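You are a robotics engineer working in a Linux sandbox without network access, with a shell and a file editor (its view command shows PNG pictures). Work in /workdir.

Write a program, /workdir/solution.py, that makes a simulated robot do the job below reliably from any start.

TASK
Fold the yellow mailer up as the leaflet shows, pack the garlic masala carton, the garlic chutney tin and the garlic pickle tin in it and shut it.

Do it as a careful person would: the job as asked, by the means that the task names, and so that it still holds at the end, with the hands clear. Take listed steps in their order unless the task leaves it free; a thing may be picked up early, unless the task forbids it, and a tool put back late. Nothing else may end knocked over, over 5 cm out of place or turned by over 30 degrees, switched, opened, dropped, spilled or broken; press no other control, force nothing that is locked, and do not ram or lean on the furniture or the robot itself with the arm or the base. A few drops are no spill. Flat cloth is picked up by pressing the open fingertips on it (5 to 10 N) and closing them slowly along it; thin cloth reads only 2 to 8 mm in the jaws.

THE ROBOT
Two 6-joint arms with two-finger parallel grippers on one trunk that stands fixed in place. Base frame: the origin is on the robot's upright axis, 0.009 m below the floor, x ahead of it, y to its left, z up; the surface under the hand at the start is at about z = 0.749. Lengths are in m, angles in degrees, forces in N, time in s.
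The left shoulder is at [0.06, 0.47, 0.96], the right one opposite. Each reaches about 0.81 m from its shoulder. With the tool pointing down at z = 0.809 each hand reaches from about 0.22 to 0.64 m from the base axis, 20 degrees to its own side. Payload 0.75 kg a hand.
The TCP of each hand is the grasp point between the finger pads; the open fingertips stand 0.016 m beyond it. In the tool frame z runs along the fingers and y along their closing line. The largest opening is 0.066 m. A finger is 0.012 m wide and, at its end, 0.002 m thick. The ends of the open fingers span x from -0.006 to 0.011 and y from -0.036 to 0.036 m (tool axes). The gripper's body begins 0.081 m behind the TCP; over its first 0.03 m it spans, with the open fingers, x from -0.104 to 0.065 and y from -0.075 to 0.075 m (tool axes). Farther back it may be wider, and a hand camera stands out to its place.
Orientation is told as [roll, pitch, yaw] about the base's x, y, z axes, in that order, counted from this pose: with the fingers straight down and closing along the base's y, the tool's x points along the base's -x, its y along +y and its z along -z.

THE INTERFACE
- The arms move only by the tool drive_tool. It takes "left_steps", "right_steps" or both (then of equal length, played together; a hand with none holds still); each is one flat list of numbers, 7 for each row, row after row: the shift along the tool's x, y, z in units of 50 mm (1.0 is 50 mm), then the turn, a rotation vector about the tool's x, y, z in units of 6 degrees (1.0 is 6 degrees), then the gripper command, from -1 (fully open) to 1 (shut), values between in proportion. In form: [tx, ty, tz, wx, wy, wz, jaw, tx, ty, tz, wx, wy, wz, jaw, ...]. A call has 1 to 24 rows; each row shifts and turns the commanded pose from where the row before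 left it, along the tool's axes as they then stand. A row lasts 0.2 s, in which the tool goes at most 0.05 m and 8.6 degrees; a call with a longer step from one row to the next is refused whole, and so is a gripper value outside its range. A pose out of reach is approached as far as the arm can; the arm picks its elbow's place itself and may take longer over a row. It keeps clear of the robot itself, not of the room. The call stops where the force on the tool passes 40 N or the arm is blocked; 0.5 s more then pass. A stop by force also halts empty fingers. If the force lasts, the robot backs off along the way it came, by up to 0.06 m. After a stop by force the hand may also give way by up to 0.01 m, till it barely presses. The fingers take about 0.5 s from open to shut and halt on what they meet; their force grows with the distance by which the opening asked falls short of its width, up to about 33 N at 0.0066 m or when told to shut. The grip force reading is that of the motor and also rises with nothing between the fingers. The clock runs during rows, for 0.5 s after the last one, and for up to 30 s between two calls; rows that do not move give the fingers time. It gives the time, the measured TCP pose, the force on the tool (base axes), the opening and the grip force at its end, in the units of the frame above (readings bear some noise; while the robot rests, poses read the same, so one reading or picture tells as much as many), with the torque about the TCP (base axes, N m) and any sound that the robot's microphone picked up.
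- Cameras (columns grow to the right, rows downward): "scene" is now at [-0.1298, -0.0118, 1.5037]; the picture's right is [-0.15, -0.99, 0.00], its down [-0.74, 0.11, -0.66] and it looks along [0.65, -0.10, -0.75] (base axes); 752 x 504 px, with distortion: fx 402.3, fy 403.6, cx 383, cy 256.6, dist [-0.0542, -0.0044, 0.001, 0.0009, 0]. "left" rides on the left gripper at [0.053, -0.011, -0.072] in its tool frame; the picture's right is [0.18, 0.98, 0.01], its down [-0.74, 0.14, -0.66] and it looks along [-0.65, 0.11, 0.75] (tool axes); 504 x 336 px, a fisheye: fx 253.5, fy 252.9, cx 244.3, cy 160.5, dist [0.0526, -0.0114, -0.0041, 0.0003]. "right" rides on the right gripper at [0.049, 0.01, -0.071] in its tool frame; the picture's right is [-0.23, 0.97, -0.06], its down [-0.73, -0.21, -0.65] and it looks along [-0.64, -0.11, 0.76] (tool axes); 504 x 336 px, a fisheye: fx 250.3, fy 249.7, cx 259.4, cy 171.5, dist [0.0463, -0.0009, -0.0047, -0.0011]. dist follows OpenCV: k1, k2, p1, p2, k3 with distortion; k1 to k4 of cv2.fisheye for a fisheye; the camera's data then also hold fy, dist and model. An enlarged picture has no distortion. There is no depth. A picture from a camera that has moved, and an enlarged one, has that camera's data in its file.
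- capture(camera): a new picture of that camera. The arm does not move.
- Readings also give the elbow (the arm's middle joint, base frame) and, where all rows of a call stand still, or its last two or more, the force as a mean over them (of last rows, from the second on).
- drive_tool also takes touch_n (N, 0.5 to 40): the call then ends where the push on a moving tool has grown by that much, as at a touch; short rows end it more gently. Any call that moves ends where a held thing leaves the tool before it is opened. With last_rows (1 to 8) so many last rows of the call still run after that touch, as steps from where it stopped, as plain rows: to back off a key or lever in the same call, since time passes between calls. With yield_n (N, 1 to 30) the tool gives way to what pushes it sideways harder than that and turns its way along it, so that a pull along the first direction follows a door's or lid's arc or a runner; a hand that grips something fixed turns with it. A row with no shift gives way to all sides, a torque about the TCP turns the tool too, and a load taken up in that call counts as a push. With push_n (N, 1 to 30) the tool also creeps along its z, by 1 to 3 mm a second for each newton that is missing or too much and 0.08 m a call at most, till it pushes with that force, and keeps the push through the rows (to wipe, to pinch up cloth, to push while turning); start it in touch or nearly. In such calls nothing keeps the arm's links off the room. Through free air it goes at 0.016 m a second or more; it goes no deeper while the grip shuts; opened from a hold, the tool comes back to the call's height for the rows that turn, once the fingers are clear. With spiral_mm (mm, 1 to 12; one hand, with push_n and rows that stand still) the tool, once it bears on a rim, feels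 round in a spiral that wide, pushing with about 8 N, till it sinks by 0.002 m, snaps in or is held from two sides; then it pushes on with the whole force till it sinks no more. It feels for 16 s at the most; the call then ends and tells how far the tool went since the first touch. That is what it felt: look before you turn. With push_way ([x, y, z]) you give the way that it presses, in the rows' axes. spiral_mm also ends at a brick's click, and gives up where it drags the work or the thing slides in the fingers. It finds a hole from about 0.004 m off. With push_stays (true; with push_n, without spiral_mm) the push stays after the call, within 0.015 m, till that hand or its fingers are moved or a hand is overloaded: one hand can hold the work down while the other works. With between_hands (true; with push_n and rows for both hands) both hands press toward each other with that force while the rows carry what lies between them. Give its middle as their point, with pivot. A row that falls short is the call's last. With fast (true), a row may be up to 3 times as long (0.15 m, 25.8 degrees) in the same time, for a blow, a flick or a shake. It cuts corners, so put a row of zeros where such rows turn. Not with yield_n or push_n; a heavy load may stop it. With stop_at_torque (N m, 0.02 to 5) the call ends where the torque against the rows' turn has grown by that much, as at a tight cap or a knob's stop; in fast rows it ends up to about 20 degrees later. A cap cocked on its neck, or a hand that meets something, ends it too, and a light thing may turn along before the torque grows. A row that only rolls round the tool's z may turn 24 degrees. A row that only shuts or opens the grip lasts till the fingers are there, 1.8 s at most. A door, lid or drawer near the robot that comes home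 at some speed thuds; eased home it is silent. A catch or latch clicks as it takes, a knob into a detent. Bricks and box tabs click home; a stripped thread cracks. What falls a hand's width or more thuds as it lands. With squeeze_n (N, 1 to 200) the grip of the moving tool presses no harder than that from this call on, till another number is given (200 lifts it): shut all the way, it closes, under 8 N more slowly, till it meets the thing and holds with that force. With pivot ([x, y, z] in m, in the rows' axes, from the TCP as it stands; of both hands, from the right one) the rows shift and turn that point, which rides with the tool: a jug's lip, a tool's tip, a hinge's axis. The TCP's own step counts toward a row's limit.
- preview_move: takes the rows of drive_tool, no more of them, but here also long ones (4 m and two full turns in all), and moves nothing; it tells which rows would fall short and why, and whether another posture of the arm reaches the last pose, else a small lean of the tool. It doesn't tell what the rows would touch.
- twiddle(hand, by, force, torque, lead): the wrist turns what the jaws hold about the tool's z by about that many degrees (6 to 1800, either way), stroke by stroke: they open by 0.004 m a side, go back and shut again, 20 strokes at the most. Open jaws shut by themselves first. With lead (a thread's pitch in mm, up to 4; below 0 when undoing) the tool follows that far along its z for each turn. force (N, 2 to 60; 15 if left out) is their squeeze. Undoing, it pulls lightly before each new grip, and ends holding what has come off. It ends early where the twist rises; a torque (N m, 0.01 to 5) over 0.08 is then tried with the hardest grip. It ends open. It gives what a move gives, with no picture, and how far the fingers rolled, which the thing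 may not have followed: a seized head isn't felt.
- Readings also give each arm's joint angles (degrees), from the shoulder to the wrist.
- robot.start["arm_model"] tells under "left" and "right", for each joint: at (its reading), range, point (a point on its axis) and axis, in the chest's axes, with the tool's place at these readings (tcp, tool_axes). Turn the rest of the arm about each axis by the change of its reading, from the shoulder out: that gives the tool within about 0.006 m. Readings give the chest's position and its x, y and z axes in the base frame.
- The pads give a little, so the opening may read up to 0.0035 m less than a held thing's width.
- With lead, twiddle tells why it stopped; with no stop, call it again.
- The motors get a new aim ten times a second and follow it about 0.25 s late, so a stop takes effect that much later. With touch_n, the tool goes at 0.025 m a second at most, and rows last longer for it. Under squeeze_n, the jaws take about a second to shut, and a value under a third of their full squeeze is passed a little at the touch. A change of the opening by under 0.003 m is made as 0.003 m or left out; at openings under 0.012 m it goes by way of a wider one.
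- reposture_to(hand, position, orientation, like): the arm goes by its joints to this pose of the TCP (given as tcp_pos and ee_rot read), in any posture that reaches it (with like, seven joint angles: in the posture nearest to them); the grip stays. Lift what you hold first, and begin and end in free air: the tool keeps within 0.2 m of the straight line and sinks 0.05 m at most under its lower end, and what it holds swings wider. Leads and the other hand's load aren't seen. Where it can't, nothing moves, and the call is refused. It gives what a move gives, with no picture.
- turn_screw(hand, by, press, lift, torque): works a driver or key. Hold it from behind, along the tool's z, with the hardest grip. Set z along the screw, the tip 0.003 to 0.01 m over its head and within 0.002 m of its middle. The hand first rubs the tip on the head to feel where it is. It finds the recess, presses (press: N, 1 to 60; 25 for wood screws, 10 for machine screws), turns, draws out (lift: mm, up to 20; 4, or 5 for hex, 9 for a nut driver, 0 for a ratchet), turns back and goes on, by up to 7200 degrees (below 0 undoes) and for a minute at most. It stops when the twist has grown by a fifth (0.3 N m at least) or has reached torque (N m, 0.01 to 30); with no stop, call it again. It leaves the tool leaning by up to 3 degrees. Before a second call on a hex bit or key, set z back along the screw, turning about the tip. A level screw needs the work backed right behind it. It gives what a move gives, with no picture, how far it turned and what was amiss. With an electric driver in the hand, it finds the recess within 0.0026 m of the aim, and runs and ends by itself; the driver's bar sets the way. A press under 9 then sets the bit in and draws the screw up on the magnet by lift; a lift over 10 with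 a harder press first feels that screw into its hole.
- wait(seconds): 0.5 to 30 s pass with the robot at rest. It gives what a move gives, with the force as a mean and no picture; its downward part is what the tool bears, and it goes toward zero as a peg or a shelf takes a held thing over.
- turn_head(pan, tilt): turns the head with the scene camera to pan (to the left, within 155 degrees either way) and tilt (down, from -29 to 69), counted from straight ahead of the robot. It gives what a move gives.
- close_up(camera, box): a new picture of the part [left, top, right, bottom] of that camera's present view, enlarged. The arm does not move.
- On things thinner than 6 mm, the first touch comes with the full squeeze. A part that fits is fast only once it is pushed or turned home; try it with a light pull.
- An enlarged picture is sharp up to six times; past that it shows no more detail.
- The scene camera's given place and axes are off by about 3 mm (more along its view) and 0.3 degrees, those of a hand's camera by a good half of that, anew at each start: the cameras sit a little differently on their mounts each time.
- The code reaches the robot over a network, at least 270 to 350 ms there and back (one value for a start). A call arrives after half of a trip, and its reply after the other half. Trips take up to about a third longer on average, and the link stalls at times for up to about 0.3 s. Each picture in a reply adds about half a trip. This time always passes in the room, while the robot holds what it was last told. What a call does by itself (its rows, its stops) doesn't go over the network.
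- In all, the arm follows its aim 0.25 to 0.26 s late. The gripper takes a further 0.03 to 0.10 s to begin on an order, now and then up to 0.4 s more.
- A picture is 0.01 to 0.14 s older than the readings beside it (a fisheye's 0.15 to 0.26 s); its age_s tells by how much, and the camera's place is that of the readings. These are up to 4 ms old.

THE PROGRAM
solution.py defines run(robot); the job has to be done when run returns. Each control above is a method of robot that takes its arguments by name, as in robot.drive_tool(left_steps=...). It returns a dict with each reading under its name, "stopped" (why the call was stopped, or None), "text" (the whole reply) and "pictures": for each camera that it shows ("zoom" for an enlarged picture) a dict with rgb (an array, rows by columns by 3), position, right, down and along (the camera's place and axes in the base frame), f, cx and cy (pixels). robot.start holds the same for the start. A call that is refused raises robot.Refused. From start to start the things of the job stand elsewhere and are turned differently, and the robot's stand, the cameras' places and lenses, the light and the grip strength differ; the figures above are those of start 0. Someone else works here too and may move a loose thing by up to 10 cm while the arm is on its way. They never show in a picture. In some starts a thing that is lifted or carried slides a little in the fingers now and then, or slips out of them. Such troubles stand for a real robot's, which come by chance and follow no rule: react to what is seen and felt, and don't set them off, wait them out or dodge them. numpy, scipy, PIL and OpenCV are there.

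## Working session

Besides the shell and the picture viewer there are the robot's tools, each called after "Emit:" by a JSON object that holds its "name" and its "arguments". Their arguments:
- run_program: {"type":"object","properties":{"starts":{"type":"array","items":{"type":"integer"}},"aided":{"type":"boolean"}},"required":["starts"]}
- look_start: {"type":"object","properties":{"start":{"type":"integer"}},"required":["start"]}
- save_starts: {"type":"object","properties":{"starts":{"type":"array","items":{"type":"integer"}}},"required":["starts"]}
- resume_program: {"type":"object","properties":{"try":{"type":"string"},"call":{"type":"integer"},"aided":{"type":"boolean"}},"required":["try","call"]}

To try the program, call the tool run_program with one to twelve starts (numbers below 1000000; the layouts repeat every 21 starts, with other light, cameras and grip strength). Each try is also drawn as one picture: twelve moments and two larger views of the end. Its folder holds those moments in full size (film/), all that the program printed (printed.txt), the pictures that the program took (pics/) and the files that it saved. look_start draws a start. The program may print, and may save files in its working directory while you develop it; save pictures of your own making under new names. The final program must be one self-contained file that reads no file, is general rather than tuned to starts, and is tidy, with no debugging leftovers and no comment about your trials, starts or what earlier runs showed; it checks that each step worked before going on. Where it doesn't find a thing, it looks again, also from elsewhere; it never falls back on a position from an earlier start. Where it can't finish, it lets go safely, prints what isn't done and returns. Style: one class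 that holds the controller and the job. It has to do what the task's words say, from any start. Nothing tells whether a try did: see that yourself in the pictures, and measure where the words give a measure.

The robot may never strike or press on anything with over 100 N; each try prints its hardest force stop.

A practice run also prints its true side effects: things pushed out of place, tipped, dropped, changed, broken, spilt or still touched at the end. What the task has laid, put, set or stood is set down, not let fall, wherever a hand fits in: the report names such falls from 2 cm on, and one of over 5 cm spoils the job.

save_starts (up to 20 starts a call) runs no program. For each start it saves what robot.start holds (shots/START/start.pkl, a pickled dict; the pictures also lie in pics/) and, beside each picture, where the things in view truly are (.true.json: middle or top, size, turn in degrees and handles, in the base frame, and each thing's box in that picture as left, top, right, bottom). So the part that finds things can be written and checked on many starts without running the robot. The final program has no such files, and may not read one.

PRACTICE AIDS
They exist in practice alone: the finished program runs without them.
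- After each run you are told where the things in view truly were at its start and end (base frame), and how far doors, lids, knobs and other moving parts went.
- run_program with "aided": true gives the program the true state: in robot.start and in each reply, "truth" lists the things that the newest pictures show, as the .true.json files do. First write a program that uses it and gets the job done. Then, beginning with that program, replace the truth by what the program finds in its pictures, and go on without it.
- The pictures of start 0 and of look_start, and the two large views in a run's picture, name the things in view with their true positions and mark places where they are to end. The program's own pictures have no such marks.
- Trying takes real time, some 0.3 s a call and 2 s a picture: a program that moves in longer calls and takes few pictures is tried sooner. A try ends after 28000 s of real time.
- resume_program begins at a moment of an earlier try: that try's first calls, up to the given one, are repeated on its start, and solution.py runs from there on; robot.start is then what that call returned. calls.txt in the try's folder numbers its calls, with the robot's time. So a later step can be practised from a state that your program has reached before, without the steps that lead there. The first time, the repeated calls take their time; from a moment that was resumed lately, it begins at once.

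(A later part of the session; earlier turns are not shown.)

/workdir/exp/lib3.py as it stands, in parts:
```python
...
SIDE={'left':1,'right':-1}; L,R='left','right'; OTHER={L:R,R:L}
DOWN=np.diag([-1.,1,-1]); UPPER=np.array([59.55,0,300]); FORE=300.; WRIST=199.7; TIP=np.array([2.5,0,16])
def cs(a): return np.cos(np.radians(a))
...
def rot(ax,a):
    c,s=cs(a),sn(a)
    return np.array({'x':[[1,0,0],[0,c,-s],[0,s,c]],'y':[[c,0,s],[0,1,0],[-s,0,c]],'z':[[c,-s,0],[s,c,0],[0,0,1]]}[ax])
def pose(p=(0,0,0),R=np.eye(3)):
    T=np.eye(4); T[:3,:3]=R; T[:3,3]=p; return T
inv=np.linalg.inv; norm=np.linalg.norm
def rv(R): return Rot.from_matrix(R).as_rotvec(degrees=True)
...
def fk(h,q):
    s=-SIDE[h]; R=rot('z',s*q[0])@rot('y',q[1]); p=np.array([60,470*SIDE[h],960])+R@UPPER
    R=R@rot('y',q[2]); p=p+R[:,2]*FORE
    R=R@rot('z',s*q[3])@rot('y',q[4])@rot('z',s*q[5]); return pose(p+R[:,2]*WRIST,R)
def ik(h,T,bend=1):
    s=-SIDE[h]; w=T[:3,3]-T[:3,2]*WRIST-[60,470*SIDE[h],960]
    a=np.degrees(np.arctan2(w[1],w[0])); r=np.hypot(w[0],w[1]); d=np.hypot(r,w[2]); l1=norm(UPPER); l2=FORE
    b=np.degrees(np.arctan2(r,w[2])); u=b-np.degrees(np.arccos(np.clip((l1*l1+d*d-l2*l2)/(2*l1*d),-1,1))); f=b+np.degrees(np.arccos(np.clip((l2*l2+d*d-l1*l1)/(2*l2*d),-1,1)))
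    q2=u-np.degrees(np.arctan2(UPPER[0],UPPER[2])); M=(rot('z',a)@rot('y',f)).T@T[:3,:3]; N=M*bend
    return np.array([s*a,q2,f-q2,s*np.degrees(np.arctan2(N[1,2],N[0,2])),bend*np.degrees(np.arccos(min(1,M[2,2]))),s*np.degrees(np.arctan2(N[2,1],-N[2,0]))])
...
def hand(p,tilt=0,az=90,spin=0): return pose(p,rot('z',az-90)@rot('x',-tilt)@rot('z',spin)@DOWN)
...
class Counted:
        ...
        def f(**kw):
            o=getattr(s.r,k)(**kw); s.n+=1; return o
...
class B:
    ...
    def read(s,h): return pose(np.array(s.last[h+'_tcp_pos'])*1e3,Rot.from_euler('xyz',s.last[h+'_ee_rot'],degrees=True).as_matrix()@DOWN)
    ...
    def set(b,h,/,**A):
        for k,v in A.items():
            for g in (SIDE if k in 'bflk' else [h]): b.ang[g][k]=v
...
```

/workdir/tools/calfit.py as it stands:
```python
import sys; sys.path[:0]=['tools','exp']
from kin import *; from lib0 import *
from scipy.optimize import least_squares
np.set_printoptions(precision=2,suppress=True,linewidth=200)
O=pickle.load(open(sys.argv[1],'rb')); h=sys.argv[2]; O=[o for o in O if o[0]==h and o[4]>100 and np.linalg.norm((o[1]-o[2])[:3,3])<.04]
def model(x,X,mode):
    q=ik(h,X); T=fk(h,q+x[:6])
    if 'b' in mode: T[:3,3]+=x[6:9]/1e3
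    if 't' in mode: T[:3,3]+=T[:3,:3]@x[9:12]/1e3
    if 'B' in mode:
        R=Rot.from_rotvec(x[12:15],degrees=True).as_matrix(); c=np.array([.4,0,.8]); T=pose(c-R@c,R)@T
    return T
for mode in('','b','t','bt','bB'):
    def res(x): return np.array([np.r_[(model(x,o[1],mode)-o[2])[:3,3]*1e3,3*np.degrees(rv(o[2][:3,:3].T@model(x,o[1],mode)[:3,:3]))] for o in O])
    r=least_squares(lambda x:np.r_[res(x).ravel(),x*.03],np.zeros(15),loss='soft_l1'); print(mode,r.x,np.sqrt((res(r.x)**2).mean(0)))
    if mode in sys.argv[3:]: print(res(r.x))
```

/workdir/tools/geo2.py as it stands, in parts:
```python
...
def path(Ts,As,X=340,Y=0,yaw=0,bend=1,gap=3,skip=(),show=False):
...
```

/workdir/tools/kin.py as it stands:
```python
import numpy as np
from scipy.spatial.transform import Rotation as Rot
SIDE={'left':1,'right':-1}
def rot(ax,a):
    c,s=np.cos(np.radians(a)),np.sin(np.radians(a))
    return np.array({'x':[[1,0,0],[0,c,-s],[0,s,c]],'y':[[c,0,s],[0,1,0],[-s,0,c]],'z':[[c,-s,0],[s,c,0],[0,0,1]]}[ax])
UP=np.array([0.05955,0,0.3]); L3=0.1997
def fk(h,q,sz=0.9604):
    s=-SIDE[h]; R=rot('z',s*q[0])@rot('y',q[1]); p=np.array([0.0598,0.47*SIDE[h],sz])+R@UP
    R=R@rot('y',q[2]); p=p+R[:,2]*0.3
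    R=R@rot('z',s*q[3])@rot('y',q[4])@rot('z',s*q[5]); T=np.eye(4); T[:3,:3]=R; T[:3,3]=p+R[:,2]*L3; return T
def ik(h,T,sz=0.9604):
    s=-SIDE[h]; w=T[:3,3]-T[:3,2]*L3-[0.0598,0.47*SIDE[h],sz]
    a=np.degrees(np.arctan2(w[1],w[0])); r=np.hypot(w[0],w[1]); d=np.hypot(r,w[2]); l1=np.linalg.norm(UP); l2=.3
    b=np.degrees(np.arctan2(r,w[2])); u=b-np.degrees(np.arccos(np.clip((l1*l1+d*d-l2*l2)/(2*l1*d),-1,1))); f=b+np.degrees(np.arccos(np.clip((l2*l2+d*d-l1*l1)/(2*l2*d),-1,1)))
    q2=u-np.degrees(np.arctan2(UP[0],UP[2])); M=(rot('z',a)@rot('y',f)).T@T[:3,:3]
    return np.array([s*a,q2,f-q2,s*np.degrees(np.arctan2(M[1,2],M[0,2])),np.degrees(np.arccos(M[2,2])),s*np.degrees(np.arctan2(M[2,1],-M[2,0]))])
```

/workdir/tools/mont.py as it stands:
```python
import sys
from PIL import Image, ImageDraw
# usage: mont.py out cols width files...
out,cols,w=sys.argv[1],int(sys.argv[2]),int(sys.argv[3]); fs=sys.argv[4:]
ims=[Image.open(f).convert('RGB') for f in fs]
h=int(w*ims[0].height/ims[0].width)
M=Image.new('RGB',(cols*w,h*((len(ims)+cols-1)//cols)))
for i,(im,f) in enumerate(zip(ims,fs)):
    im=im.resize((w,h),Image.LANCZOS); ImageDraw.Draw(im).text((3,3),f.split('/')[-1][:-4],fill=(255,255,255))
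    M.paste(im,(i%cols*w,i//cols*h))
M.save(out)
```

View /workdir/v/a.png

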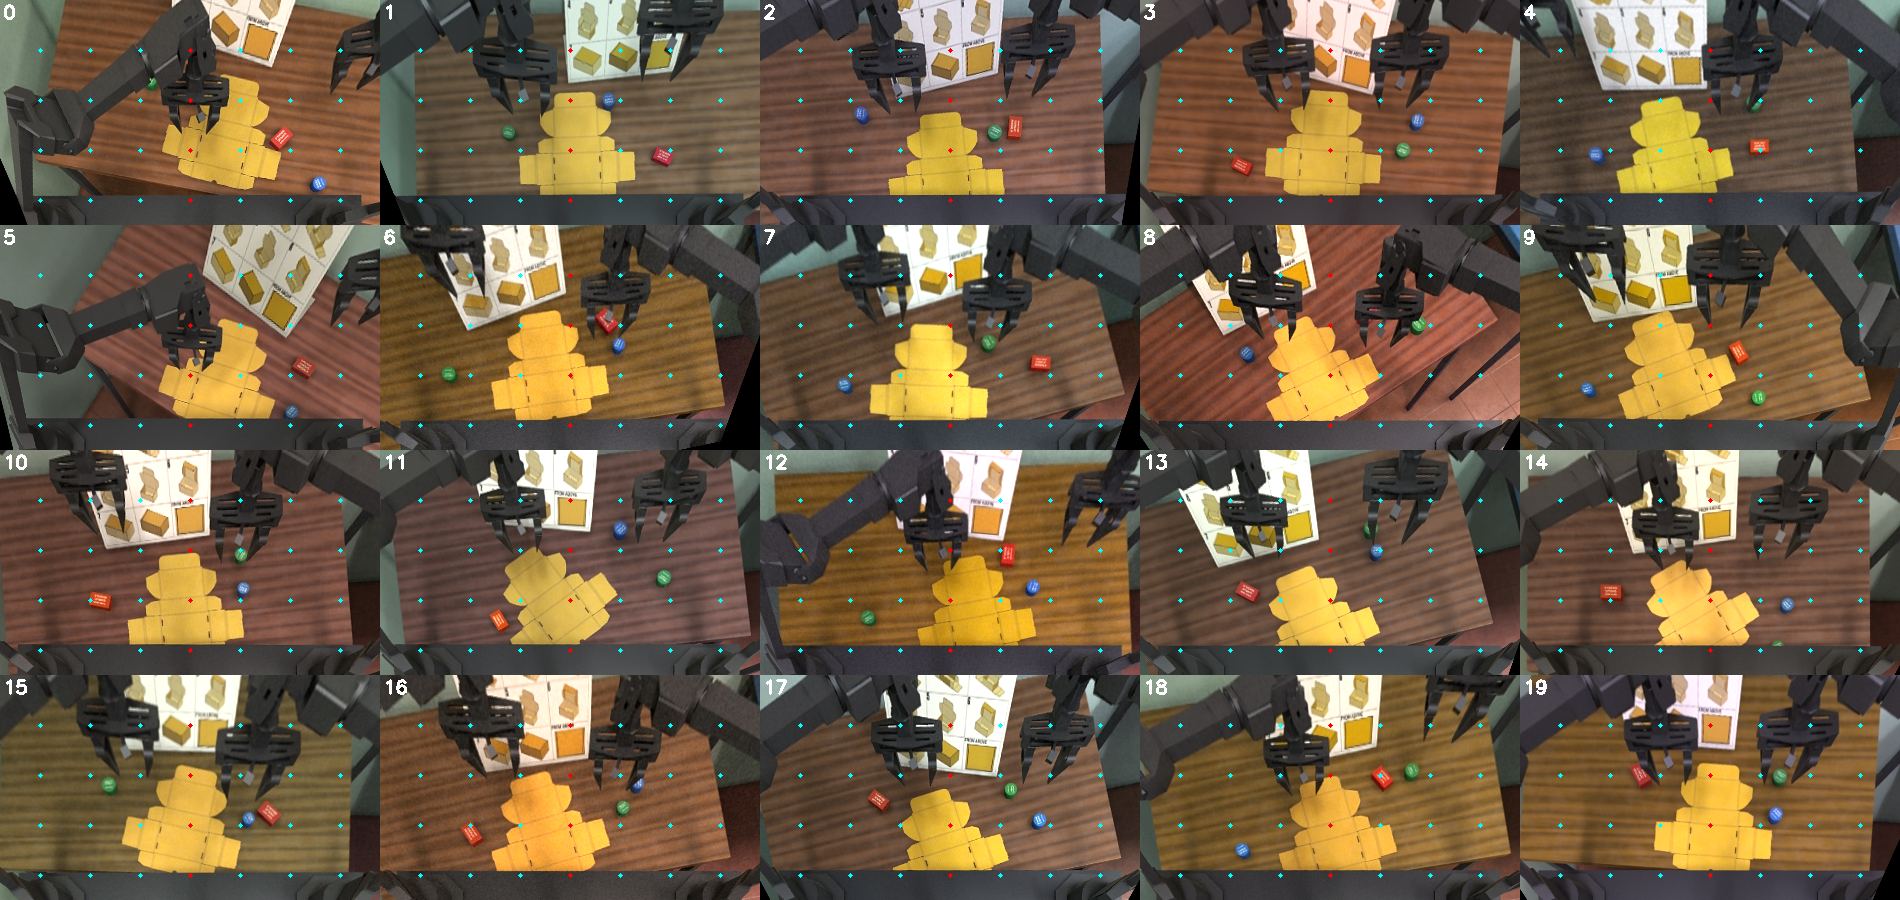

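```bash
cd /workdir && export OMP_NUM_THREADS=1; for h in left right; do python tools/calfit.py 004_start3_fit.pkl $h; done; python - <<'E'
import json,glob,pickle,numpy as np
for i in range(20):
    d=json.load(open(f'shots/{i}/pics/000_scene.true.json'))['things']
    print(i,[(t['name'].split()[1][0],*[int(v*1e3) for v in t['centre'][:2]],*([t['tilt']] if t['tilt'] else []),*([int(t['yaw']+90)] if 'mailer' in t['name'] else [])) for t in d if 'size' in t and 'centre' in t])
L=pickle.load(open('runs/004_start3/log.pkl','rb')); print(len(L),[list(l['reply'].get('pictures',{})) for l in L][:6])
E
python tools/mont.py v/a.png 3 504 shots/{1,3,12}/pics/000_{left,right}.png
```

```text
 [-0.97 -0.39  0.11  4.   -0.21  0.66  0.    0.    0.    0.    0.    0.    0.    0.    0.  ] [1.45 1.45 1.07 0.34 1.07 0.34]
b [-1.11 -0.02 -0.61  3.9   0.06  0.74 -3.52  0.7  -0.63  0.    0.    0.    0.    0.    0.  ] [1.57 1.25 0.93 0.47 0.88 0.38]
t [-1.1  -0.64  0.44  3.91 -0.23  0.57 -0.   -0.   -0.   -2.1   0.45  1.07  0.    0.    0.  ] [0.77 0.95 0.85 0.37 1.25 0.34]
bt [-1.17 -0.25 -0.4   3.8   0.1   0.76 -3.8   1.01 -2.06 -2.3   0.65 -0.14  0.    0.    0.  ] [0.84 0.57 0.62 0.46 0.97 0.4 ]
bB [-0.88 -0.08 -0.35  3.49 -0.12  0.65 -0.1   0.22  2.31 -0.    0.    0.   -0.49  0.2   0.46] [1.24 1.11 1.11 0.52 0.57 0.29]
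 [ 0.02  0.63 -1.05 -0.64  1.95  1.39  0.    0.    0.    0.    0.    0.    0.    0.    0.  ] [1.19 1.64 1.31 0.88 0.56 0.58]
b [ 0.08 -0.15  0.49 -0.5   1.42  1.13  5.46  3.34  1.05  0.    0.    0.    0.    0.    0.  ] [1.02 0.98 0.9  0.66 0.62 0.29]
t [ 0.    1.02 -1.31 -0.67  1.94  1.34  0.    0.    0.   -0.18  1.5  -2.32  0.    0.    0.  ] [0.65 1.25 1.38 0.68 0.54 0.48]
bt [ 0.1  -0.14  0.27 -0.57  1.62  1.25  5.81  3.25 -1.56  0.06  1.49 -1.85  0.    0.    0.  ] [0.69 0.44 0.85 0.57 0.6  0.26]
bB [-0.23  0.08  0.42 -0.18  1.45  1.16  3.21  4.32  1.76 -0.   -0.    0.   -0.2  -0.38  0.48] [0.93 0.88 0.66 0.6  0.66 0.34]
0 [('m', 385, -125, -14), ('m', 431, -356), ('c', 655, 153), ('p', 251, -498)]
1 [('m', 330, -29, 2), ('m', 367, -367), ('c', 464, 240), ('p', 583, -153)]
2 [('m', 255, 16, 5), ('m', 487, -255), ('c', 466, -175), ('p', 539, 352)]
3 [('m', 341, 27, -4), ('m', 335, 349), ('c', 393, -288), ('p', 505, -345)]
4 [('m', 305, 143, 11), ('m', 401, -194), ('c', 572, -171), ('p', 368, 451)]
5 [('m', 316, -103, -18), ('m', 422, -447), ('c', 625, 207), ('p', 241, -396)]
6 [('m', 349, 83, 8), ('m', 600, -141), ('c', 398, 481), ('p', 503, -187)]
7 [('m', 293, 86, -2), ('m', 432, -348), ('c', 511, -147), ('p', 346, 410)]
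8 [('m', 343, 28, 26), ('m', 637, -146), ('c', 596, -352), ('p', 482, 329)]
9 [('m', 346, 134, 21), ('m', 477, -107), ('c', 302, -186), ('p', 326, 477)]
10 [('m', 289, 17, 5), ('m', 392, 355), ('c', 573, -201), ('p', 437, -209)]
11 [('m', 335, 18, 36), ('m', 313, 273), ('c', 483, -380), ('p', 673, -207)]
12 [('m', 270, -108, 10), ('m', 569, -230), ('c', 322, 317), ('p', 439, -325)]
13 [('m', 239, 29, 22), ('m', 430, 324), ('c', 678, -166), ('p', 586, -187)]
14 [('m', 278, 23, 31), ('m', 430, 392), ('c', 212, -271), ('p', 380, -308)]
15 [('m', 335, 34, -13), ('m', 442, -309), ('c', 551, 315), ('p', 417, -227)]
16 [('m', 307, 73, 17), ('m', 358, 380), ('c', 460, -211), ('p', 551, -266)]
17 [('m', 250, -4, 18), ('m', 499, 284), ('c', 539, -244), ('p', 416, -357)]
18 [('m', 290, -37, 15), ('m', 579, -212), ('c', 605, -328), ('p', 291, 337)]
19 [('m', 337, -9, -4), ('m', 586, 274), ('c', 577, -268), ('p', 426, -250)]
143 [['scene', 'right', 'left'], [], ['left'], ['right'], [], []]
```

View /workdir/v/a.png

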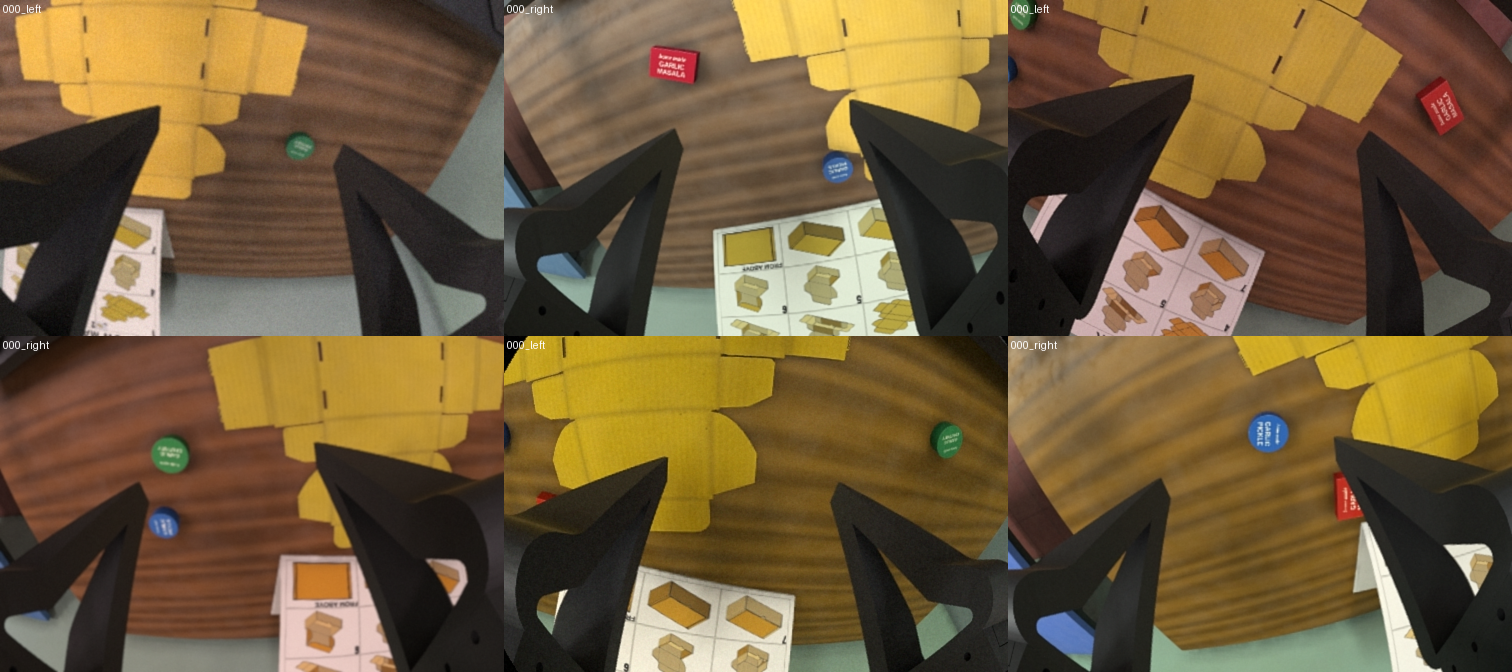

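```bash
cd /workdir && for r in 032 034 038 046; do ls runs/${r}_start3/pics/*zoom.png | sort -V | tail -1; done > /tmp/l.txt; python tools/mont.py v/a.png 2 900 $(cat /tmp/l.txt); python -c "
import cv2
print(cv2.imread(open('/tmp/l.txt').read().split()[0]).shape)"; ls runs/046_start3 runs/046_start3/pics | head -24
```

```text
(503, 752, 3)
runs/046_start3:
calls.txt
film
film.png
pics
printed.txt
solution.py
state_a1.pkl
state_a2.pkl

runs/046_start3/pics:
354_zoom.json
354_zoom.png
356_scene.json
356_scene.png
363_scene.json
363_scene.png
374_scene.json
374_scene.png
383_zoom.json
383_zoom.png
390_scene.json
390_scene.png
394_scene.json
```

View /workdir/v/a.png

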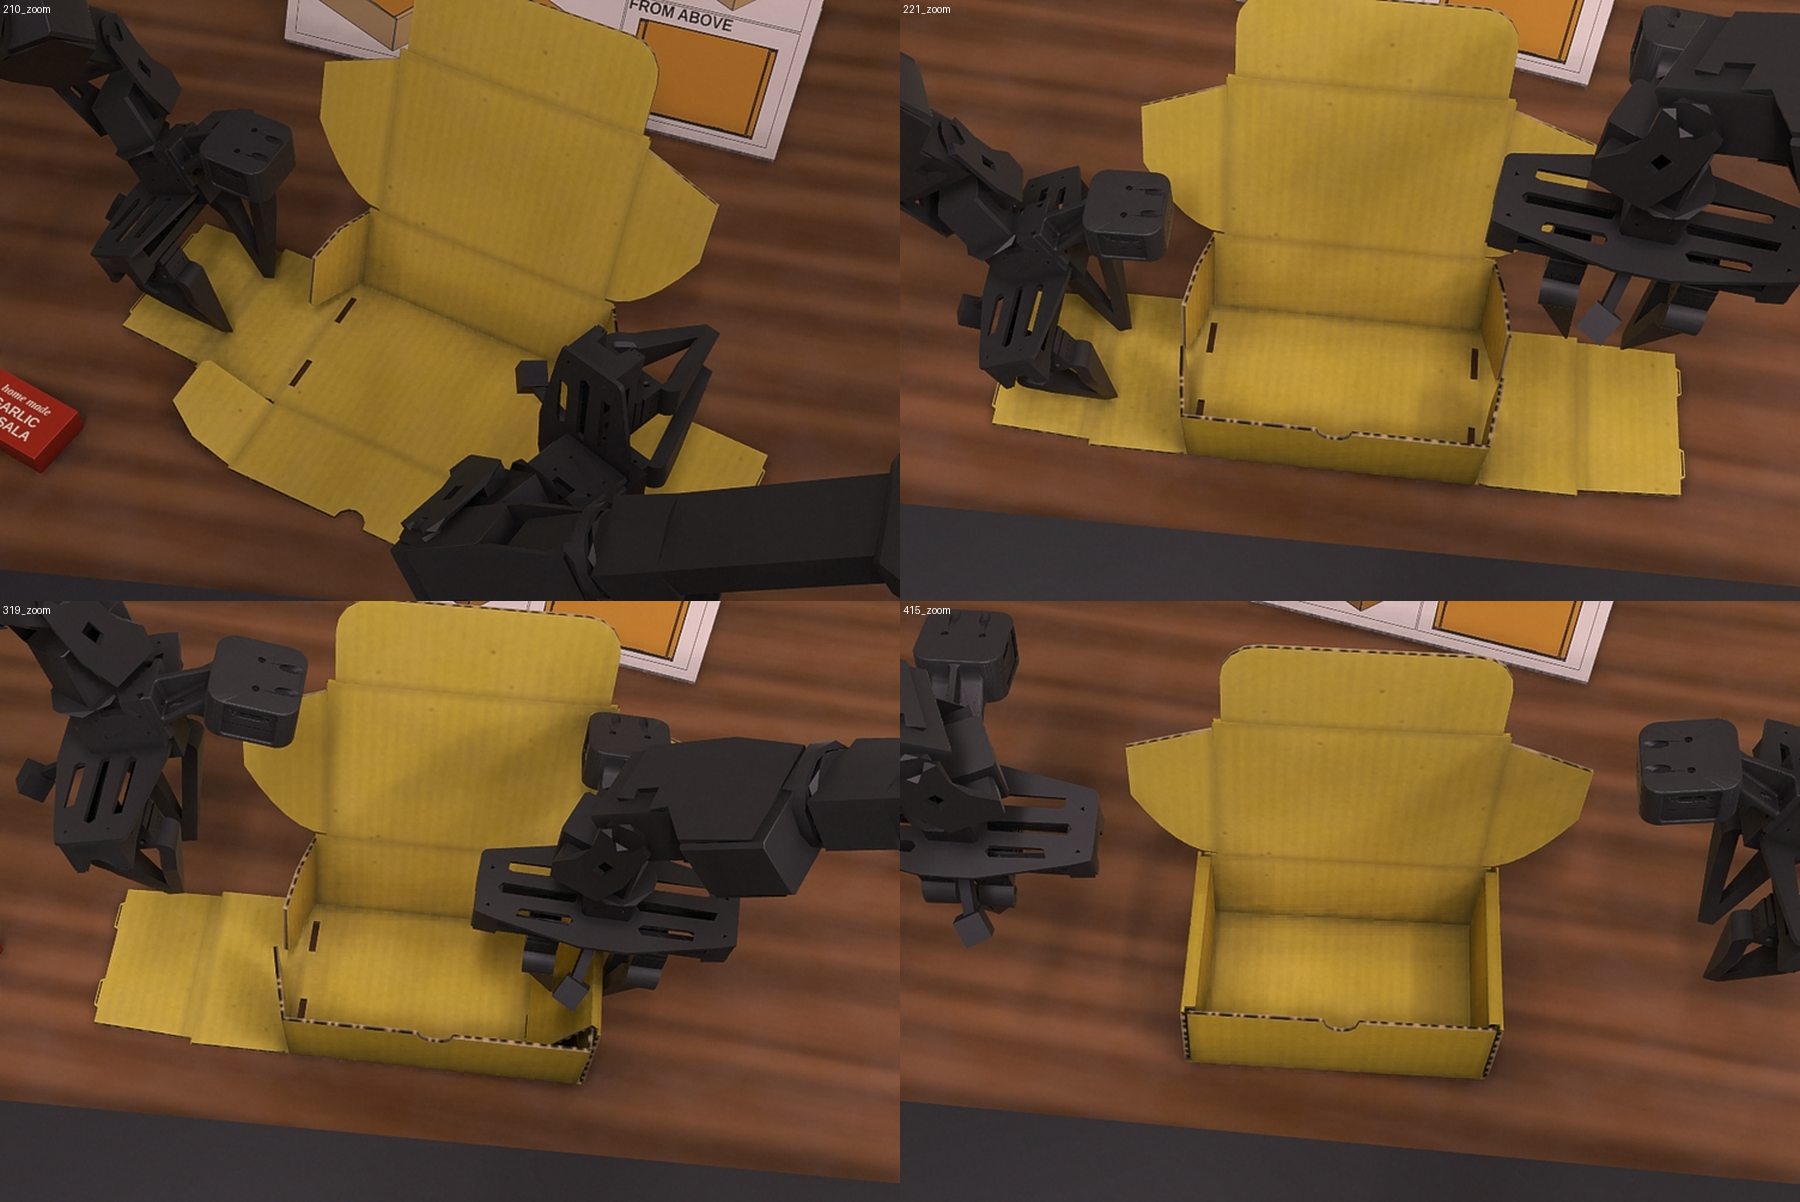

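```bash
cd /workdir && export OMP_NUM_THREADS=1; cat > /tmp/f.py <<'E'
import pickle,numpy as np,cv2
exec(open('exp/lib3.py').read().split('NAMES=')[0])
def project(c,T,P):
    d=(P-T[:3,3])@T[:3,:3]; r=np.hypot(d[...,0],d[...,1]); t=np.arctan2(r,d[...,2]); k=c['dist']; t2=np.minimum(t,1.5)**2
    s=t*(1+t2*(k[0]+t2*(k[1]+t2*(k[2]+t2*k[3]))))/r
    return np.stack([c['cx']+c['f']*s*d[...,0],c['cy']+c['fy']*s*d[...,1]],-1)
D=[]
for i in range(20):
    s=pickle.load(open(f'shots/{i}/start.pkl','rb'))
    for h in SIDE:
        c=s['pictures'][h]; X=pose(np.array(s[h+'_tcp_pos'])*1e3,Rot.from_euler('xyz',s[h+'_ee_rot'],degrees=True).as_matrix()@DOWN)
        C=inv(X)@pose(c['position']*1e3,np.c_[c['right'],c['down'],c['along']]); D.append((i,h,c,C,s[h+'_gripper_width']))
if __name__=='__main__':
    for h in SIDE:
        P=np.array([d[3][:3,3] for d in D if d[1]==h]); print(h,P.mean(0),P.std(0),set(d[4] for d in D))
    rows=[]
    for h in SIDE:
        # virtual view: plane through the tips, normal to the mean viewing ray
        a,b=np.meshgrid(np.arange(-60,60,.08),np.arange(-8,32,.08)); e=np.array([-88,0,-45])/np.hypot(88,45)
        P=np.array([6,0,16])+a[...,None]*[0,1,0]+b[...,None]*e; acc=[]
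        for i,hh,c,C,w in D:
            if hh==h:
                u=project(c,C,P).astype('f4'); acc.append(cv2.remap(c['rgb'][...,::-1].copy(),u[...,0],u[...,1],cv2.INTER_CUBIC))
        o=np.clip(acc[1]*1.5,0,255).astype('u1')
        C=[d for d in D if d[1]==h][1][3]
        for x in(-2.75,7.75):
            for y in(-34.5,-33,33,34.5):
                d=np.array([x,y,16])-C[:3,3]; n=np.cross([0,1,0],e); p=C[:3,3]+d*((np.array([6,0,16])-C[:3,3])@n)/(d@n)-[6,0,16]
                cv2.circle(o,(int((p[1]+60)/.08),int((p@e+8)/.08)),3,(0,0,255),-1)
        rows.append(o)
    cv2.imwrite('v/a.png',np.vstack(rows))
E
python /tmp/f.py
```

```text
left [ 51.1 -13.2 -71.8] [3.3 3.3 1.7] {0.066, 0.0659, 0.0661}
right [ 48.6  12.1 -72. ] [2.6 3.1 1.7] {0.066, 0.0659, 0.0661}
```

View /workdir/v/a.png

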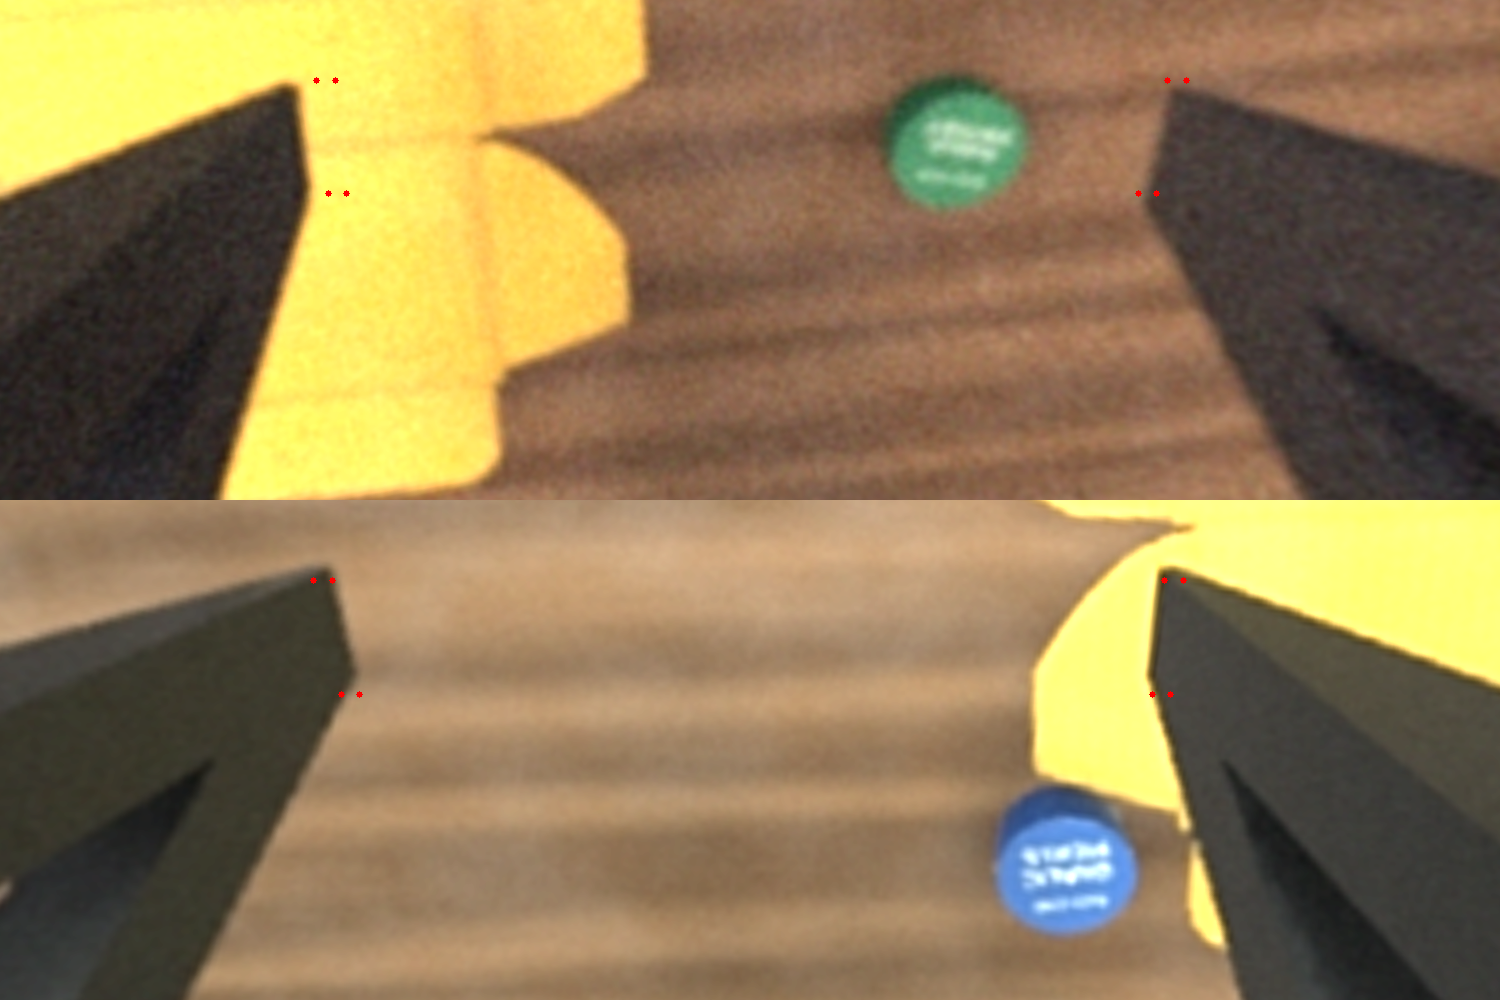

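```bash
cd /workdir && export OMP_NUM_THREADS=1; cat > /tmp/g.py <<'E'
import sys; sys.path.insert(0,'/tmp')
from f import *
from scipy.ndimage import map_coordinates as mc
from scipy.optimize import least_squares
np.set_printoptions(precision=2)
def model(g):
    d=np.linspace(2,20,10); o=np.ones(10)
    far=np.c_[-2.75-.364*d,34.5+g[0]+(.46+g[1]/20)*d,16-d]; tip=np.c_[np.linspace(-1,6,10),(33+g[2])*o,16*o]; near=np.c_[7.75+g[3]+.23*d,33+g[2]+(.09+g[4]/20)*d,16-d]
    return np.array([e*[1,s,1] for s in(1,-1) for e in(far[::-1],tip,near)])
g=np.zeros(5); E=np.zeros((40,3))
Y=[cv2.GaussianBlur(d[2]['rgb'][...,0].astype('f4'),(0,0),.8) for d in D]
for rng in(12,6,3,2):
    T=[]
    for k,(i,h,c,C,w) in enumerate(D):
        u=project(c,C,model(g)-E[k]); t=np.gradient(u,axis=1); n=t[...,::-1]*[-1,1]*np.repeat([1,-1],3)[:,None,None]; n/=norm(n,axis=2)[...,None]; u=u.reshape(-1,2); n=n.reshape(-1,2)
        o=np.arange(-rng,rng+.1,.1); S=u[:,None]+n[:,None]*o[:,None]; f=lambda S:mc(Y[k],S.T[::-1],order=1).T
        a,b=f(S+n[:,None]),f(S-n[:,None]); G=a-b; j=G.argmax(1); T.append((u+n*o[j,None],n,G.max(1)))
    def res1(k,g,e): return ((project(D[k][2],D[k][3],model(g)-e).reshape(-1,2)-T[k][0])*T[k][1]).sum(1)*(T[k][2]>8)
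    for it in range(1 if rng>6 else 6):
        for k in range(40): E[k]=least_squares(lambda e:np.r_[res1(k,g,e),e*.2],E[k],loss='cauchy',f_scale=rng/5).x
        if rng<12:
            E-=np.median(E,0); g=least_squares(lambda g:np.concatenate([res1(k,g,E[k]) for k in range(40)]),g,loss='cauchy',f_scale=.5).x
    for k in range(40): E[k]=least_squares(lambda e:np.r_[res1(k,g,e),e*.2],E[k],loss='cauchy',f_scale=rng/5).x
    print(rng,g,E.std(0),E[::2].mean(0),E[1::2].mean(0),np.median([np.median(abs(res1(k,g,E[k]))) for k in range(40)]))
for k in (0,1,6,7): print(D[k][:2],E[k],np.median(abs(res1(k,g,E[k]))),np.median(T[k][2]))
print(E.T); print(np.corrcoef(E.T))
E
python /tmp/g.py;  for h in left right; do python tools/calfit.py 003_start0_fit.pkl $h | grep ^bt; done
```

```text
12 [0. 0. 0. 0. 0.] [ 6.63  4.48 20.37] [-3.75  0.63 16.52] [-4.25 -1.54 19.88] 0.0
6 [  3.46   1.63   4.84   0.28 -10.77] [ 6.22  3.66 24.07] [-0.8  -0.8   2.98] [0.25 0.48 9.07] 0.0
3 [ 1.67  2.24  2.98  0.43 -5.24] [ 5.9   3.77 22.2 ] [-1.98  0.    4.41] [-0.33  0.48  4.95] 0.0
2 [-0.67  2.53  5.8   1.06 -5.19] [ 6.35  4.91 23.85] [-1.82 -1.29 -3.21] [ 0.03  0.65 -0.91] 0.0
(0, 'left') [ 0.66 -5.61 -0.05] 0.0 0.36910248
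(0, 'right') [ 0.01  3.39 -0.26] 0.0 1.0324726
(3, 'left') [-9.23 -5.61 -0.49] 0.0 0.64468575
(3, 'right') [ 7.13 -4.81  0.06] 0.0 0.9922924
[[  0.66   0.01  -2.89 -10.86 -10.56  -0.71  -9.23   7.13  -1.31  -4.6   -4.25 -13.39   2.93   2.12  -0.69   0.59   6.34   2.18 -11.99  13.31  -0.22   1.47 -12.21   4.91  -3.3   -2.76   9.23   0.01
   11.25 -10.99  -2.78   3.76  -8.1    2.98   2.51   2.31  -4.03   3.97   2.31  -0.84]
 [ -5.61   3.39  -0.52  -1.83   0.59   6.23  -5.61  -4.81  -6.08   3.64   1.75  -3.09  -2.7    7.22  -4.01   0.81  10.91   6.37   1.86 -12.76  -3.73   4.58   1.38   2.56   4.01   1.26  -1.16   3.84
  -10.17  -3.12   0.56  -9.53   3.96   3.95  -3.99   0.98  -4.07   2.93  -3.12   0.45]
 [ -0.05  -0.26  -0.06  39.42  38.19 -22.16  -0.49   0.06  -0.05   0.01  -0.36  71.83 -26.76 -11.65  -8.9  -22.77   5.89 -11.34  37.36  -0.35  -6.77 -17.22  -0.12 -30.43 -15.7   -0.09 -20.33  -0.24
  -69.96  39.44  -0.16   5.23  34.93 -22.47 -17.72 -20.01 -13.15 -15.12  -0.    -0.08]]
[[ 1.   -0.17 -0.72]
 [-0.17  1.    0.02]
 [-0.72  0.02  1.  ]]
bt [-1.   -0.06  0.35  1.53  0.69 -0.66  0.13  0.13  0.05 -0.13  0.13 -0.06  0.    0.    0.  ] [0. 0. 0. 0. 0. 0.]
bt [ 1.42  1.01 -0.9  -5.01 -1.49 -2.45 -7.78  1.49  3.82  1.35  0.1   1.41  0.    0.    0.  ] [0.33 0.81 0.34 0.57 0.63 0.19]
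```

```bash
cd /workdir && export OMP_NUM_THREADS=1; sed -i 's/np.repeat(\[1,-1\],3)/np.repeat([-1,1],3)/' /tmp/g.py; python /tmp/g.py; ls runs/004_start0
```

```text
12 [0. 0. 0. 0. 0.] [1.36 1.1  1.56] [-2.06  1.16 -0.14] [-1.23 -0.09 -0.36] 0.8102362982216184
6 [-1.92  3.03  0.36  0.53  4.58] [1.45 1.09 1.76] [ 0.15  1.   -1.13] [ 0.86  0.13 -1.29] 0.17835689398733712
3 [-2.63  2.55  0.36  0.63  5.84] [1.37 1.11 1.87] [ 0.08  1.05 -1.18] [ 0.73  0.09 -1.14] 0.22970187569555078
2 [-2.2   1.42  0.36  0.66  5.94] [1.32 1.11 1.96] [ 0.12  1.05 -1.16] [ 0.71  0.1  -1.04] 0.18720152071758372
(0, 'left') [-0.04  0.32 -0.9 ] 0.15975950703500236 27.855104
(0, 'right') [ 1.9  -0.01 -2.53] 0.18193891431861553 37.131126
(3, 'left') [-2.44  0.42 -1.15] 0.15577650853467262 36.64987
(3, 'right') [-0.15  1.24 -2.38] 0.1591277391962153 43.176823
[[-0.04  1.9  -0.71  0.08  0.63  0.15 -2.44 -0.15 -1.4   0.65  1.73 -0.34  0.97  2.85  1.07 -0.83 -0.67  0.52 -1.53 -1.37  1.64  0.97 -0.69 -1.67  1.34  1.81 -0.4   1.38  1.86 -1.03  0.32  1.8
   0.95  2.71  0.81 -0.24 -1.14  2.61  0.08  2.36]
 [ 0.32 -0.01  1.88  0.6  -0.29  1.95  0.42  1.24  1.2   0.76  2.98  0.32  0.75  2.55  0.56 -2.02  0.95 -2.    0.38  0.11  1.1   0.46  0.72  1.46  2.22 -0.84  0.72 -0.41  0.34 -0.93  1.26 -0.13
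   2.07  0.07  0.58  0.55  0.52 -0.98  2.39 -0.77]
 [-0.9  -2.53  3.52 -2.07 -0.8  -0.78 -1.15 -2.38 -1.61 -0.23 -6.52 -3.14 -1.34  0.04 -2.42 -1.25 -0.34 -2.83  0.46  0.96 -1.32  0.99  2.21 -0.32 -0.43 -2.36 -1.46 -3.1  -2.65  1.44 -1.2   4.16
  -0.36 -2.05 -4.84 -2.96 -0.15 -0.87 -1.83 -1.45]]
[[ 1.   -0.01 -0.25]
 [-0.01  1.   -0.02]
 [-0.25 -0.02  1.  ]]
calls.txt
film
film.png
log.pkl
pics
printed.txt
solution.py
```

```bash
cd /workdir && export OMP_NUM_THREADS=1; cat >> /tmp/g.py <<'E'
def full(x): return np.r_[np.concatenate([res1(k,x[:5],x[7:].reshape(-1,3)[k]-[x[5],0,x[6]]) for k in range(40)]),(x[7:].reshape(-1,3)/[1.3,1.1,1.8]).ravel()*.2,x[5:7]*.2]
x=least_squares(full,np.r_[g,0,0,E.ravel()],loss='soft_l1',f_scale=.5).x; E=x[7:].reshape(-1,3); print(x[:7],E.mean(0),E.std(0),E[[0,1,6,7]]); print((model(x[:5])+[x[5],0,x[6]])[:3,[0,-1]])
E
python /tmp/g.py | tail -13 & python tools/flatfit.py runs/004_start0 | awk '{print $1,$(NF-10),$(NF-9)}' | wc -l; wait
```

```text
 [-0.25 -0.02  1.  ]]
[-3.21  1.9   0.15  0.16  5.99  0.33  0.55] [-0.02  0.58 -0.04] [1.34 1.15 1.92] [[-0.48  0.4   0.21]
 [ 1.48 -0.09 -1.43]
 [-2.85  0.52 -0.09]
 [-0.56  1.13 -1.3 ]]
[[[-9.7  42.39 -3.45]
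  [-3.15 32.4  14.55]]

 [[-0.67 33.15 16.55]
  [ 6.33 33.15 16.55]]

 [[ 8.7  33.93 14.55]
  [12.84 40.94 -3.45]]]
55
numpy/_core/fromnumeric.py:3860: RuntimeWarning: Mean of empty slice.
  return _methods._mean(a, axis=axis, dtype=dtype,
numpy/_core/_methods.py:144: RuntimeWarning: invalid value encountered in scalar divide
  ret = ret.dtype.type(ret / rcount)
```

```bash
cd /workdir && export OMP_NUM_THREADS=1; cat > /tmp/c.py <<'E'
import pickle,numpy as np
exec(open('exp/lib3.py').read().split('NAMES=')[0])
from scipy.optimize import least_squares
np.set_printoptions(precision=2)
mm=lambda X:pose(X[:3,3]*1e3,X[:3,:3])
def tau(h,q):
    # gravity torque pattern
    def U(q):
        s=-SIDE[h]; T=fk(h,q); e=(rot('y',q[1])@UPPER)[2]; f=cs(q[1]+q[2])
        return .8*e*.7+.7*(e+160*f)+.9*(T@[-8,0,-125,1])[2]
    return -np.array([U(q+d)-U(q) for d in np.eye(6)*.01])/np.radians(.01)*9.8e-3
def fk2(h,q,dl):
    s=-SIDE[h]; R=rot('z',s*q[0])@rot('y',q[1]); p=np.array([60,470*SIDE[h],960])+R@UPPER*(1+dl[0]/300)
    R=R@rot('y',q[2]); p=p+R[:,2]*(FORE+dl[1])
    R=R@rot('z',s*q[3])@rot('y',q[4])@rot('z',s*q[5]); return pose(p+R[:,2]*WRIST,R)
def model(h,x,q,t,mode,tool=True):
    qq=q+x[:6]
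    if 'f' in mode: qq=qq+x[15:21]*t
    if 's' in mode: qq=qq+x[21:27]*(q-[50,20,90,0,70,0])/100
    if 'k' in mode: qq=qq+x[27:33]*np.tanh(t/.1)*[0,0,0,1,1,1]
    T=fk2(h,qq,x[33:35]*('l' in mode))
    if 'b' in mode: T[:3,3]+=x[6:9]
    if tool: T[:3,3]+=T[:3,:3]@x[9:12]
    if 'B' in mode:
        R=Rot.from_rotvec(x[12:15]*[1,1,0],degrees=True).as_matrix(); c=np.array([60,470*SIDE[h],900]); T=pose(c-R@c,R)@T
    if 'r' in mode and tool: T=T@pose(R=Rot.from_rotvec(x[35:38],degrees=True).as_matrix())
    return T
for st in(3,0):
  for h in SIDE:
    O=[(ik(h,mm(o[1])),mm(o[2])) for o in pickle.load(open(f'004_start{st}_fit.pkl','rb')) if o[0]==h and o[4]>100 and o[3]<.4 and norm((o[1]-o[2])[:3,3])<.04]; O=[(q,tau(h,q),X) for q,X in O]; print(st,h,len(O))
    for mode in('','b','bB','bBr','f','s','k','l','bf','bs','fs'):
        def res(x): 
            o=[]
            for q,t,X in O: T=model(h,x,q,t,mode); o.append(np.r_[(T-X)[:3,3],3*rv(X[:3,:3].T@T[:3,:3])])
            return np.array(o)
        r=least_squares(lambda x:np.r_[res(x).ravel(),x*.05],np.zeros(38),loss='soft_l1',max_nfev=12); x=r.x
        if mode=='': x0=x
        q=ik(h,hand([420,170*SIDE[h],740],7*SIDE[h])@pose(-TIP))-x0[:6]; d=(model(h,x,q,tau(h,q),mode,0)@pose(TIP)-model(h,x0,q,0,'',0)@pose(TIP))[:3,3]
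        print(f'{mode:4}{np.sqrt((res(x)**2).mean()):.2f} t',x[9:12],'d',d,*[x[a:b] for k,a,b in(('b',6,9),('B',12,14),('f',16,21),('s',21,27),('k',30,33),('l',33,35),('r',35,38)) if k in mode])
E
python /tmp/c.py
```

```text
3 left 26
    0.82 t [-2.1   0.46  1.07] d [0. 0. 0.]
b   0.67 t [-2.29  0.65 -0.13] d [-0.69 -0.48 -1.87] [-3.79  1.01 -2.06]
bB  0.53 t [-2.36  0.48  0.47] d [-0.45 -0.99 -0.9 ] [-3.72  0.28 -1.18] [-0.52  0.11]
bBr 0.46 t [-2.35  0.55  0.31] d [-0.74 -0.88 -1.09] [-3.31  0.43 -0.55] [-0.24  0.46] [-0.14 -0.27 -0.38]
f   1.12 t [-0.43  0.02  0.06] d [ 1.14 -1.8  -0.16] [-0.02  0.09 -0.66  0.02  0.01]
s   0.74 t [-2.07  0.54  1.21] d [-0.84  0.75 -0.84] [-0.17  0.79 -0.26 -0.   -0.67  0.08]
k   0.80 t [-2.06  0.42  0.78] d [ 0.56 -0.37 -0.36] [-0.04 -0.16  0.02]
l   0.66 t [-2.3   0.51 -1.22] d [-1.3  -0.08 -2.01] [-3.95 -1.58]
bf  1.11 t [-0.43  0.03  0.06] d [ 1.14 -1.79 -0.17] [-0.13 -0.07 -0.04] [-0.02  0.09 -0.66  0.03  0.01]
bs  0.61 t [-2.35  0.56 -1.28] d [-0.65  0.01 -3.3 ] [-3.61  1.22 -2.85] [-1.02  0.22 -0.15  0.31 -0.18 -0.05]
fs  1.13 t [-0.65  0.06  0.04] d [ 0.3  -0.4  -1.14] [-0.03  0.11 -0.57 -0.06 -0.  ] [ 0.29  0.11 -0.26  0.8  -0.02  0.34]
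3 right 26
    0.89 t [-0.24  1.48 -2.3 ] d [0. 0. 0.]
b   0.59 t [ 0.03  1.49 -1.87] d [0.56 0.42 1.45] [ 5.88  2.91 -1.7 ]
bB  0.49 t [-0.09  1.35 -2.4 ] d [0.77 0.08 0.83] [ 6.5   1.8  -2.47] [-0.03 -0.54]
bBr 0.41 t [-0.13  1.31 -2.61] d [ 0.78 -0.19  0.69] [ 6.43  2.08 -2.23] [-0.31 -0.39] [-0.08 -0.27  0.67]
f   0.74 t [-0.23  1.55 -2.71] d [ 0.31 -0.05  0.08] [-0.13  0.1  -1.05  0.34  1.89]
s   0.68 t [-0.28  1.35 -3.99] d [-0.    0.49 -0.58] [-1.52 -1.52 -0.21  0.51 -0.12  0.05]
k   0.86 t [-0.22  1.53 -2.31] d [-0.25 -0.23 -0.02] [-0.14  0.11  0.32]
l   0.82 t [ 0.02  1.45 -0.87] d [0.31 0.01 1.4 ] [2.17 2.77]
bf  0.56 t [-0.    1.56 -1.91] d [0.69 0.34 1.55] [ 5.47  1.96 -1.01] [-0.05  0.12 -0.43  0.3   0.88]
bs  0.54 t [ 0.01  1.45 -2.3 ] d [0.41 0.48 1.69] [ 5.97  2.26 -1.29] [-0.22 -1.03 -0.68  0.17 -0.43  0.08]
fs  0.65 t [-0.21  1.44 -3.54] d [ 0.19  0.11 -0.14] [ 0.06 -0.07 -1.34  0.43  6.39] [-1.46 -1.95 -0.25 -0.42 -0.05 -0.11]
0 left 26
    1.53 t [-1.03  0.2   2.34] d [0. 0. 0.]
b   1.28 t [-0.5   0.67  0.82] d [-3.36 -2.58 -1.19] [-11.01 -12.33  -1.01]
bB  1.28 t [-0.49  0.68  0.75] d [-3.27 -2.53 -1.21] [-10.78 -12.12  -0.94] [-0.02 -0.13]
bBr 1.23 t [-0.51  0.72  0.62] d [-3.32 -2.57 -1.37] [-10.23 -11.7   -0.85] [0.05 0.09] [-0.24 -0.07  0.01]
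f   1.49 t [-1.07  0.23  2.51] d [ 1.22 -0.86  0.94] [-0.03  0.34 -0.28  0.82 -5.62]
s   1.49 t [-0.89  0.23  1.37] d [ 0.24 -1.19 -0.19] [-1.09 -0.94 -0.82 -0.15 -0.9  -0.22]
k   1.51 t [-1.05  0.13  2.66] d [-0.26  0.27  0.31] [-0.02  0.2  -0.54]
l   1.53 t [-1.11  0.27  1.99] d [ 0.15 -0.23 -0.46] [-0.7  -0.09]
bf  1.27 t [-0.48  0.68  0.7 ] d [-2.62 -3.03 -0.91] [-10.96 -12.2   -0.56] [-0.03  0.21 -0.15 -0.29 -0.86]
bs  1.22 t [-0.53  0.62 -0.23] d [-2.96 -3.43 -1.79] [-10.62 -12.69  -1.83] [-0.69 -0.58 -0.54  0.04  0.1  -0.16]
fs  1.49 t [-1.12  0.04  1.46] d [ 0.67 -1.04 -0.26] [-0.01  0.07 -0.2   1.38 -5.39] [-0.9  -0.5  -0.43  0.07  0.37  0.  ]
0 right 26
    1.76 t [ 1.74 -0.28 -2.09] d [0. 0. 0.]
b   1.66 t [ 1.45  0.23 -0.97] d [-0.07 -1.46  2.52] [ 6.87 -5.36 -0.75]
bB  1.62 t [ 1.69  0.26 -1.35] d [-0.81 -2.3   0.41] [ 7.   -7.41 -1.59] [-0.39 -0.4 ]
bBr 1.61 t [ 1.88 -0.1  -1.32] d [-0.34 -1.81  0.53] [ 5.01 -4.37 -0.68] [-0.47 -0.13] [-0.09 -0.11 -1.46]
f   1.76 t [ 1.6  -0.63 -1.56] d [0.64 0.75 2.56] [-0.13  0.24  0.55  0.2   0.95]
s   1.69 t [ 1.59 -0.25 -2.95] d [ 1.3  -0.57  2.08] [-0.87 -2.1  -0.78 -0.13  0.04 -0.03]
k   1.75 t [ 1.73 -0.36 -1.97] d [-0.31 -0.1   0.17] [-0.    0.08  0.28]
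l   1.74 t [ 1.6  -0.45 -2.45] d [0.11 0.17 0.17] [-0.3  2.1]
bf  1.72 t [ 1.52 -0.46 -0.96] d [0.06 0.   3.09] [ 2.28 -2.18  0.21] [-0.1   0.2   0.6   0.48  0.55]
bs  1.62 t [ 1.52 -0.02 -1.82] d [ 0.24 -1.11  2.9 ] [ 3.11 -3.38  0.26] [-0.51 -1.57 -0.7  -0.04 -0.06  0.07]
fs  1.71 t [ 1.26 -0.52 -0.83] d [ 0.92 -0.48  3.55] [-0.09  0.08  0.37  0.49  0.01] [-0.39 -0.7  -0.43 -0.48  0.31 -0.15]
```

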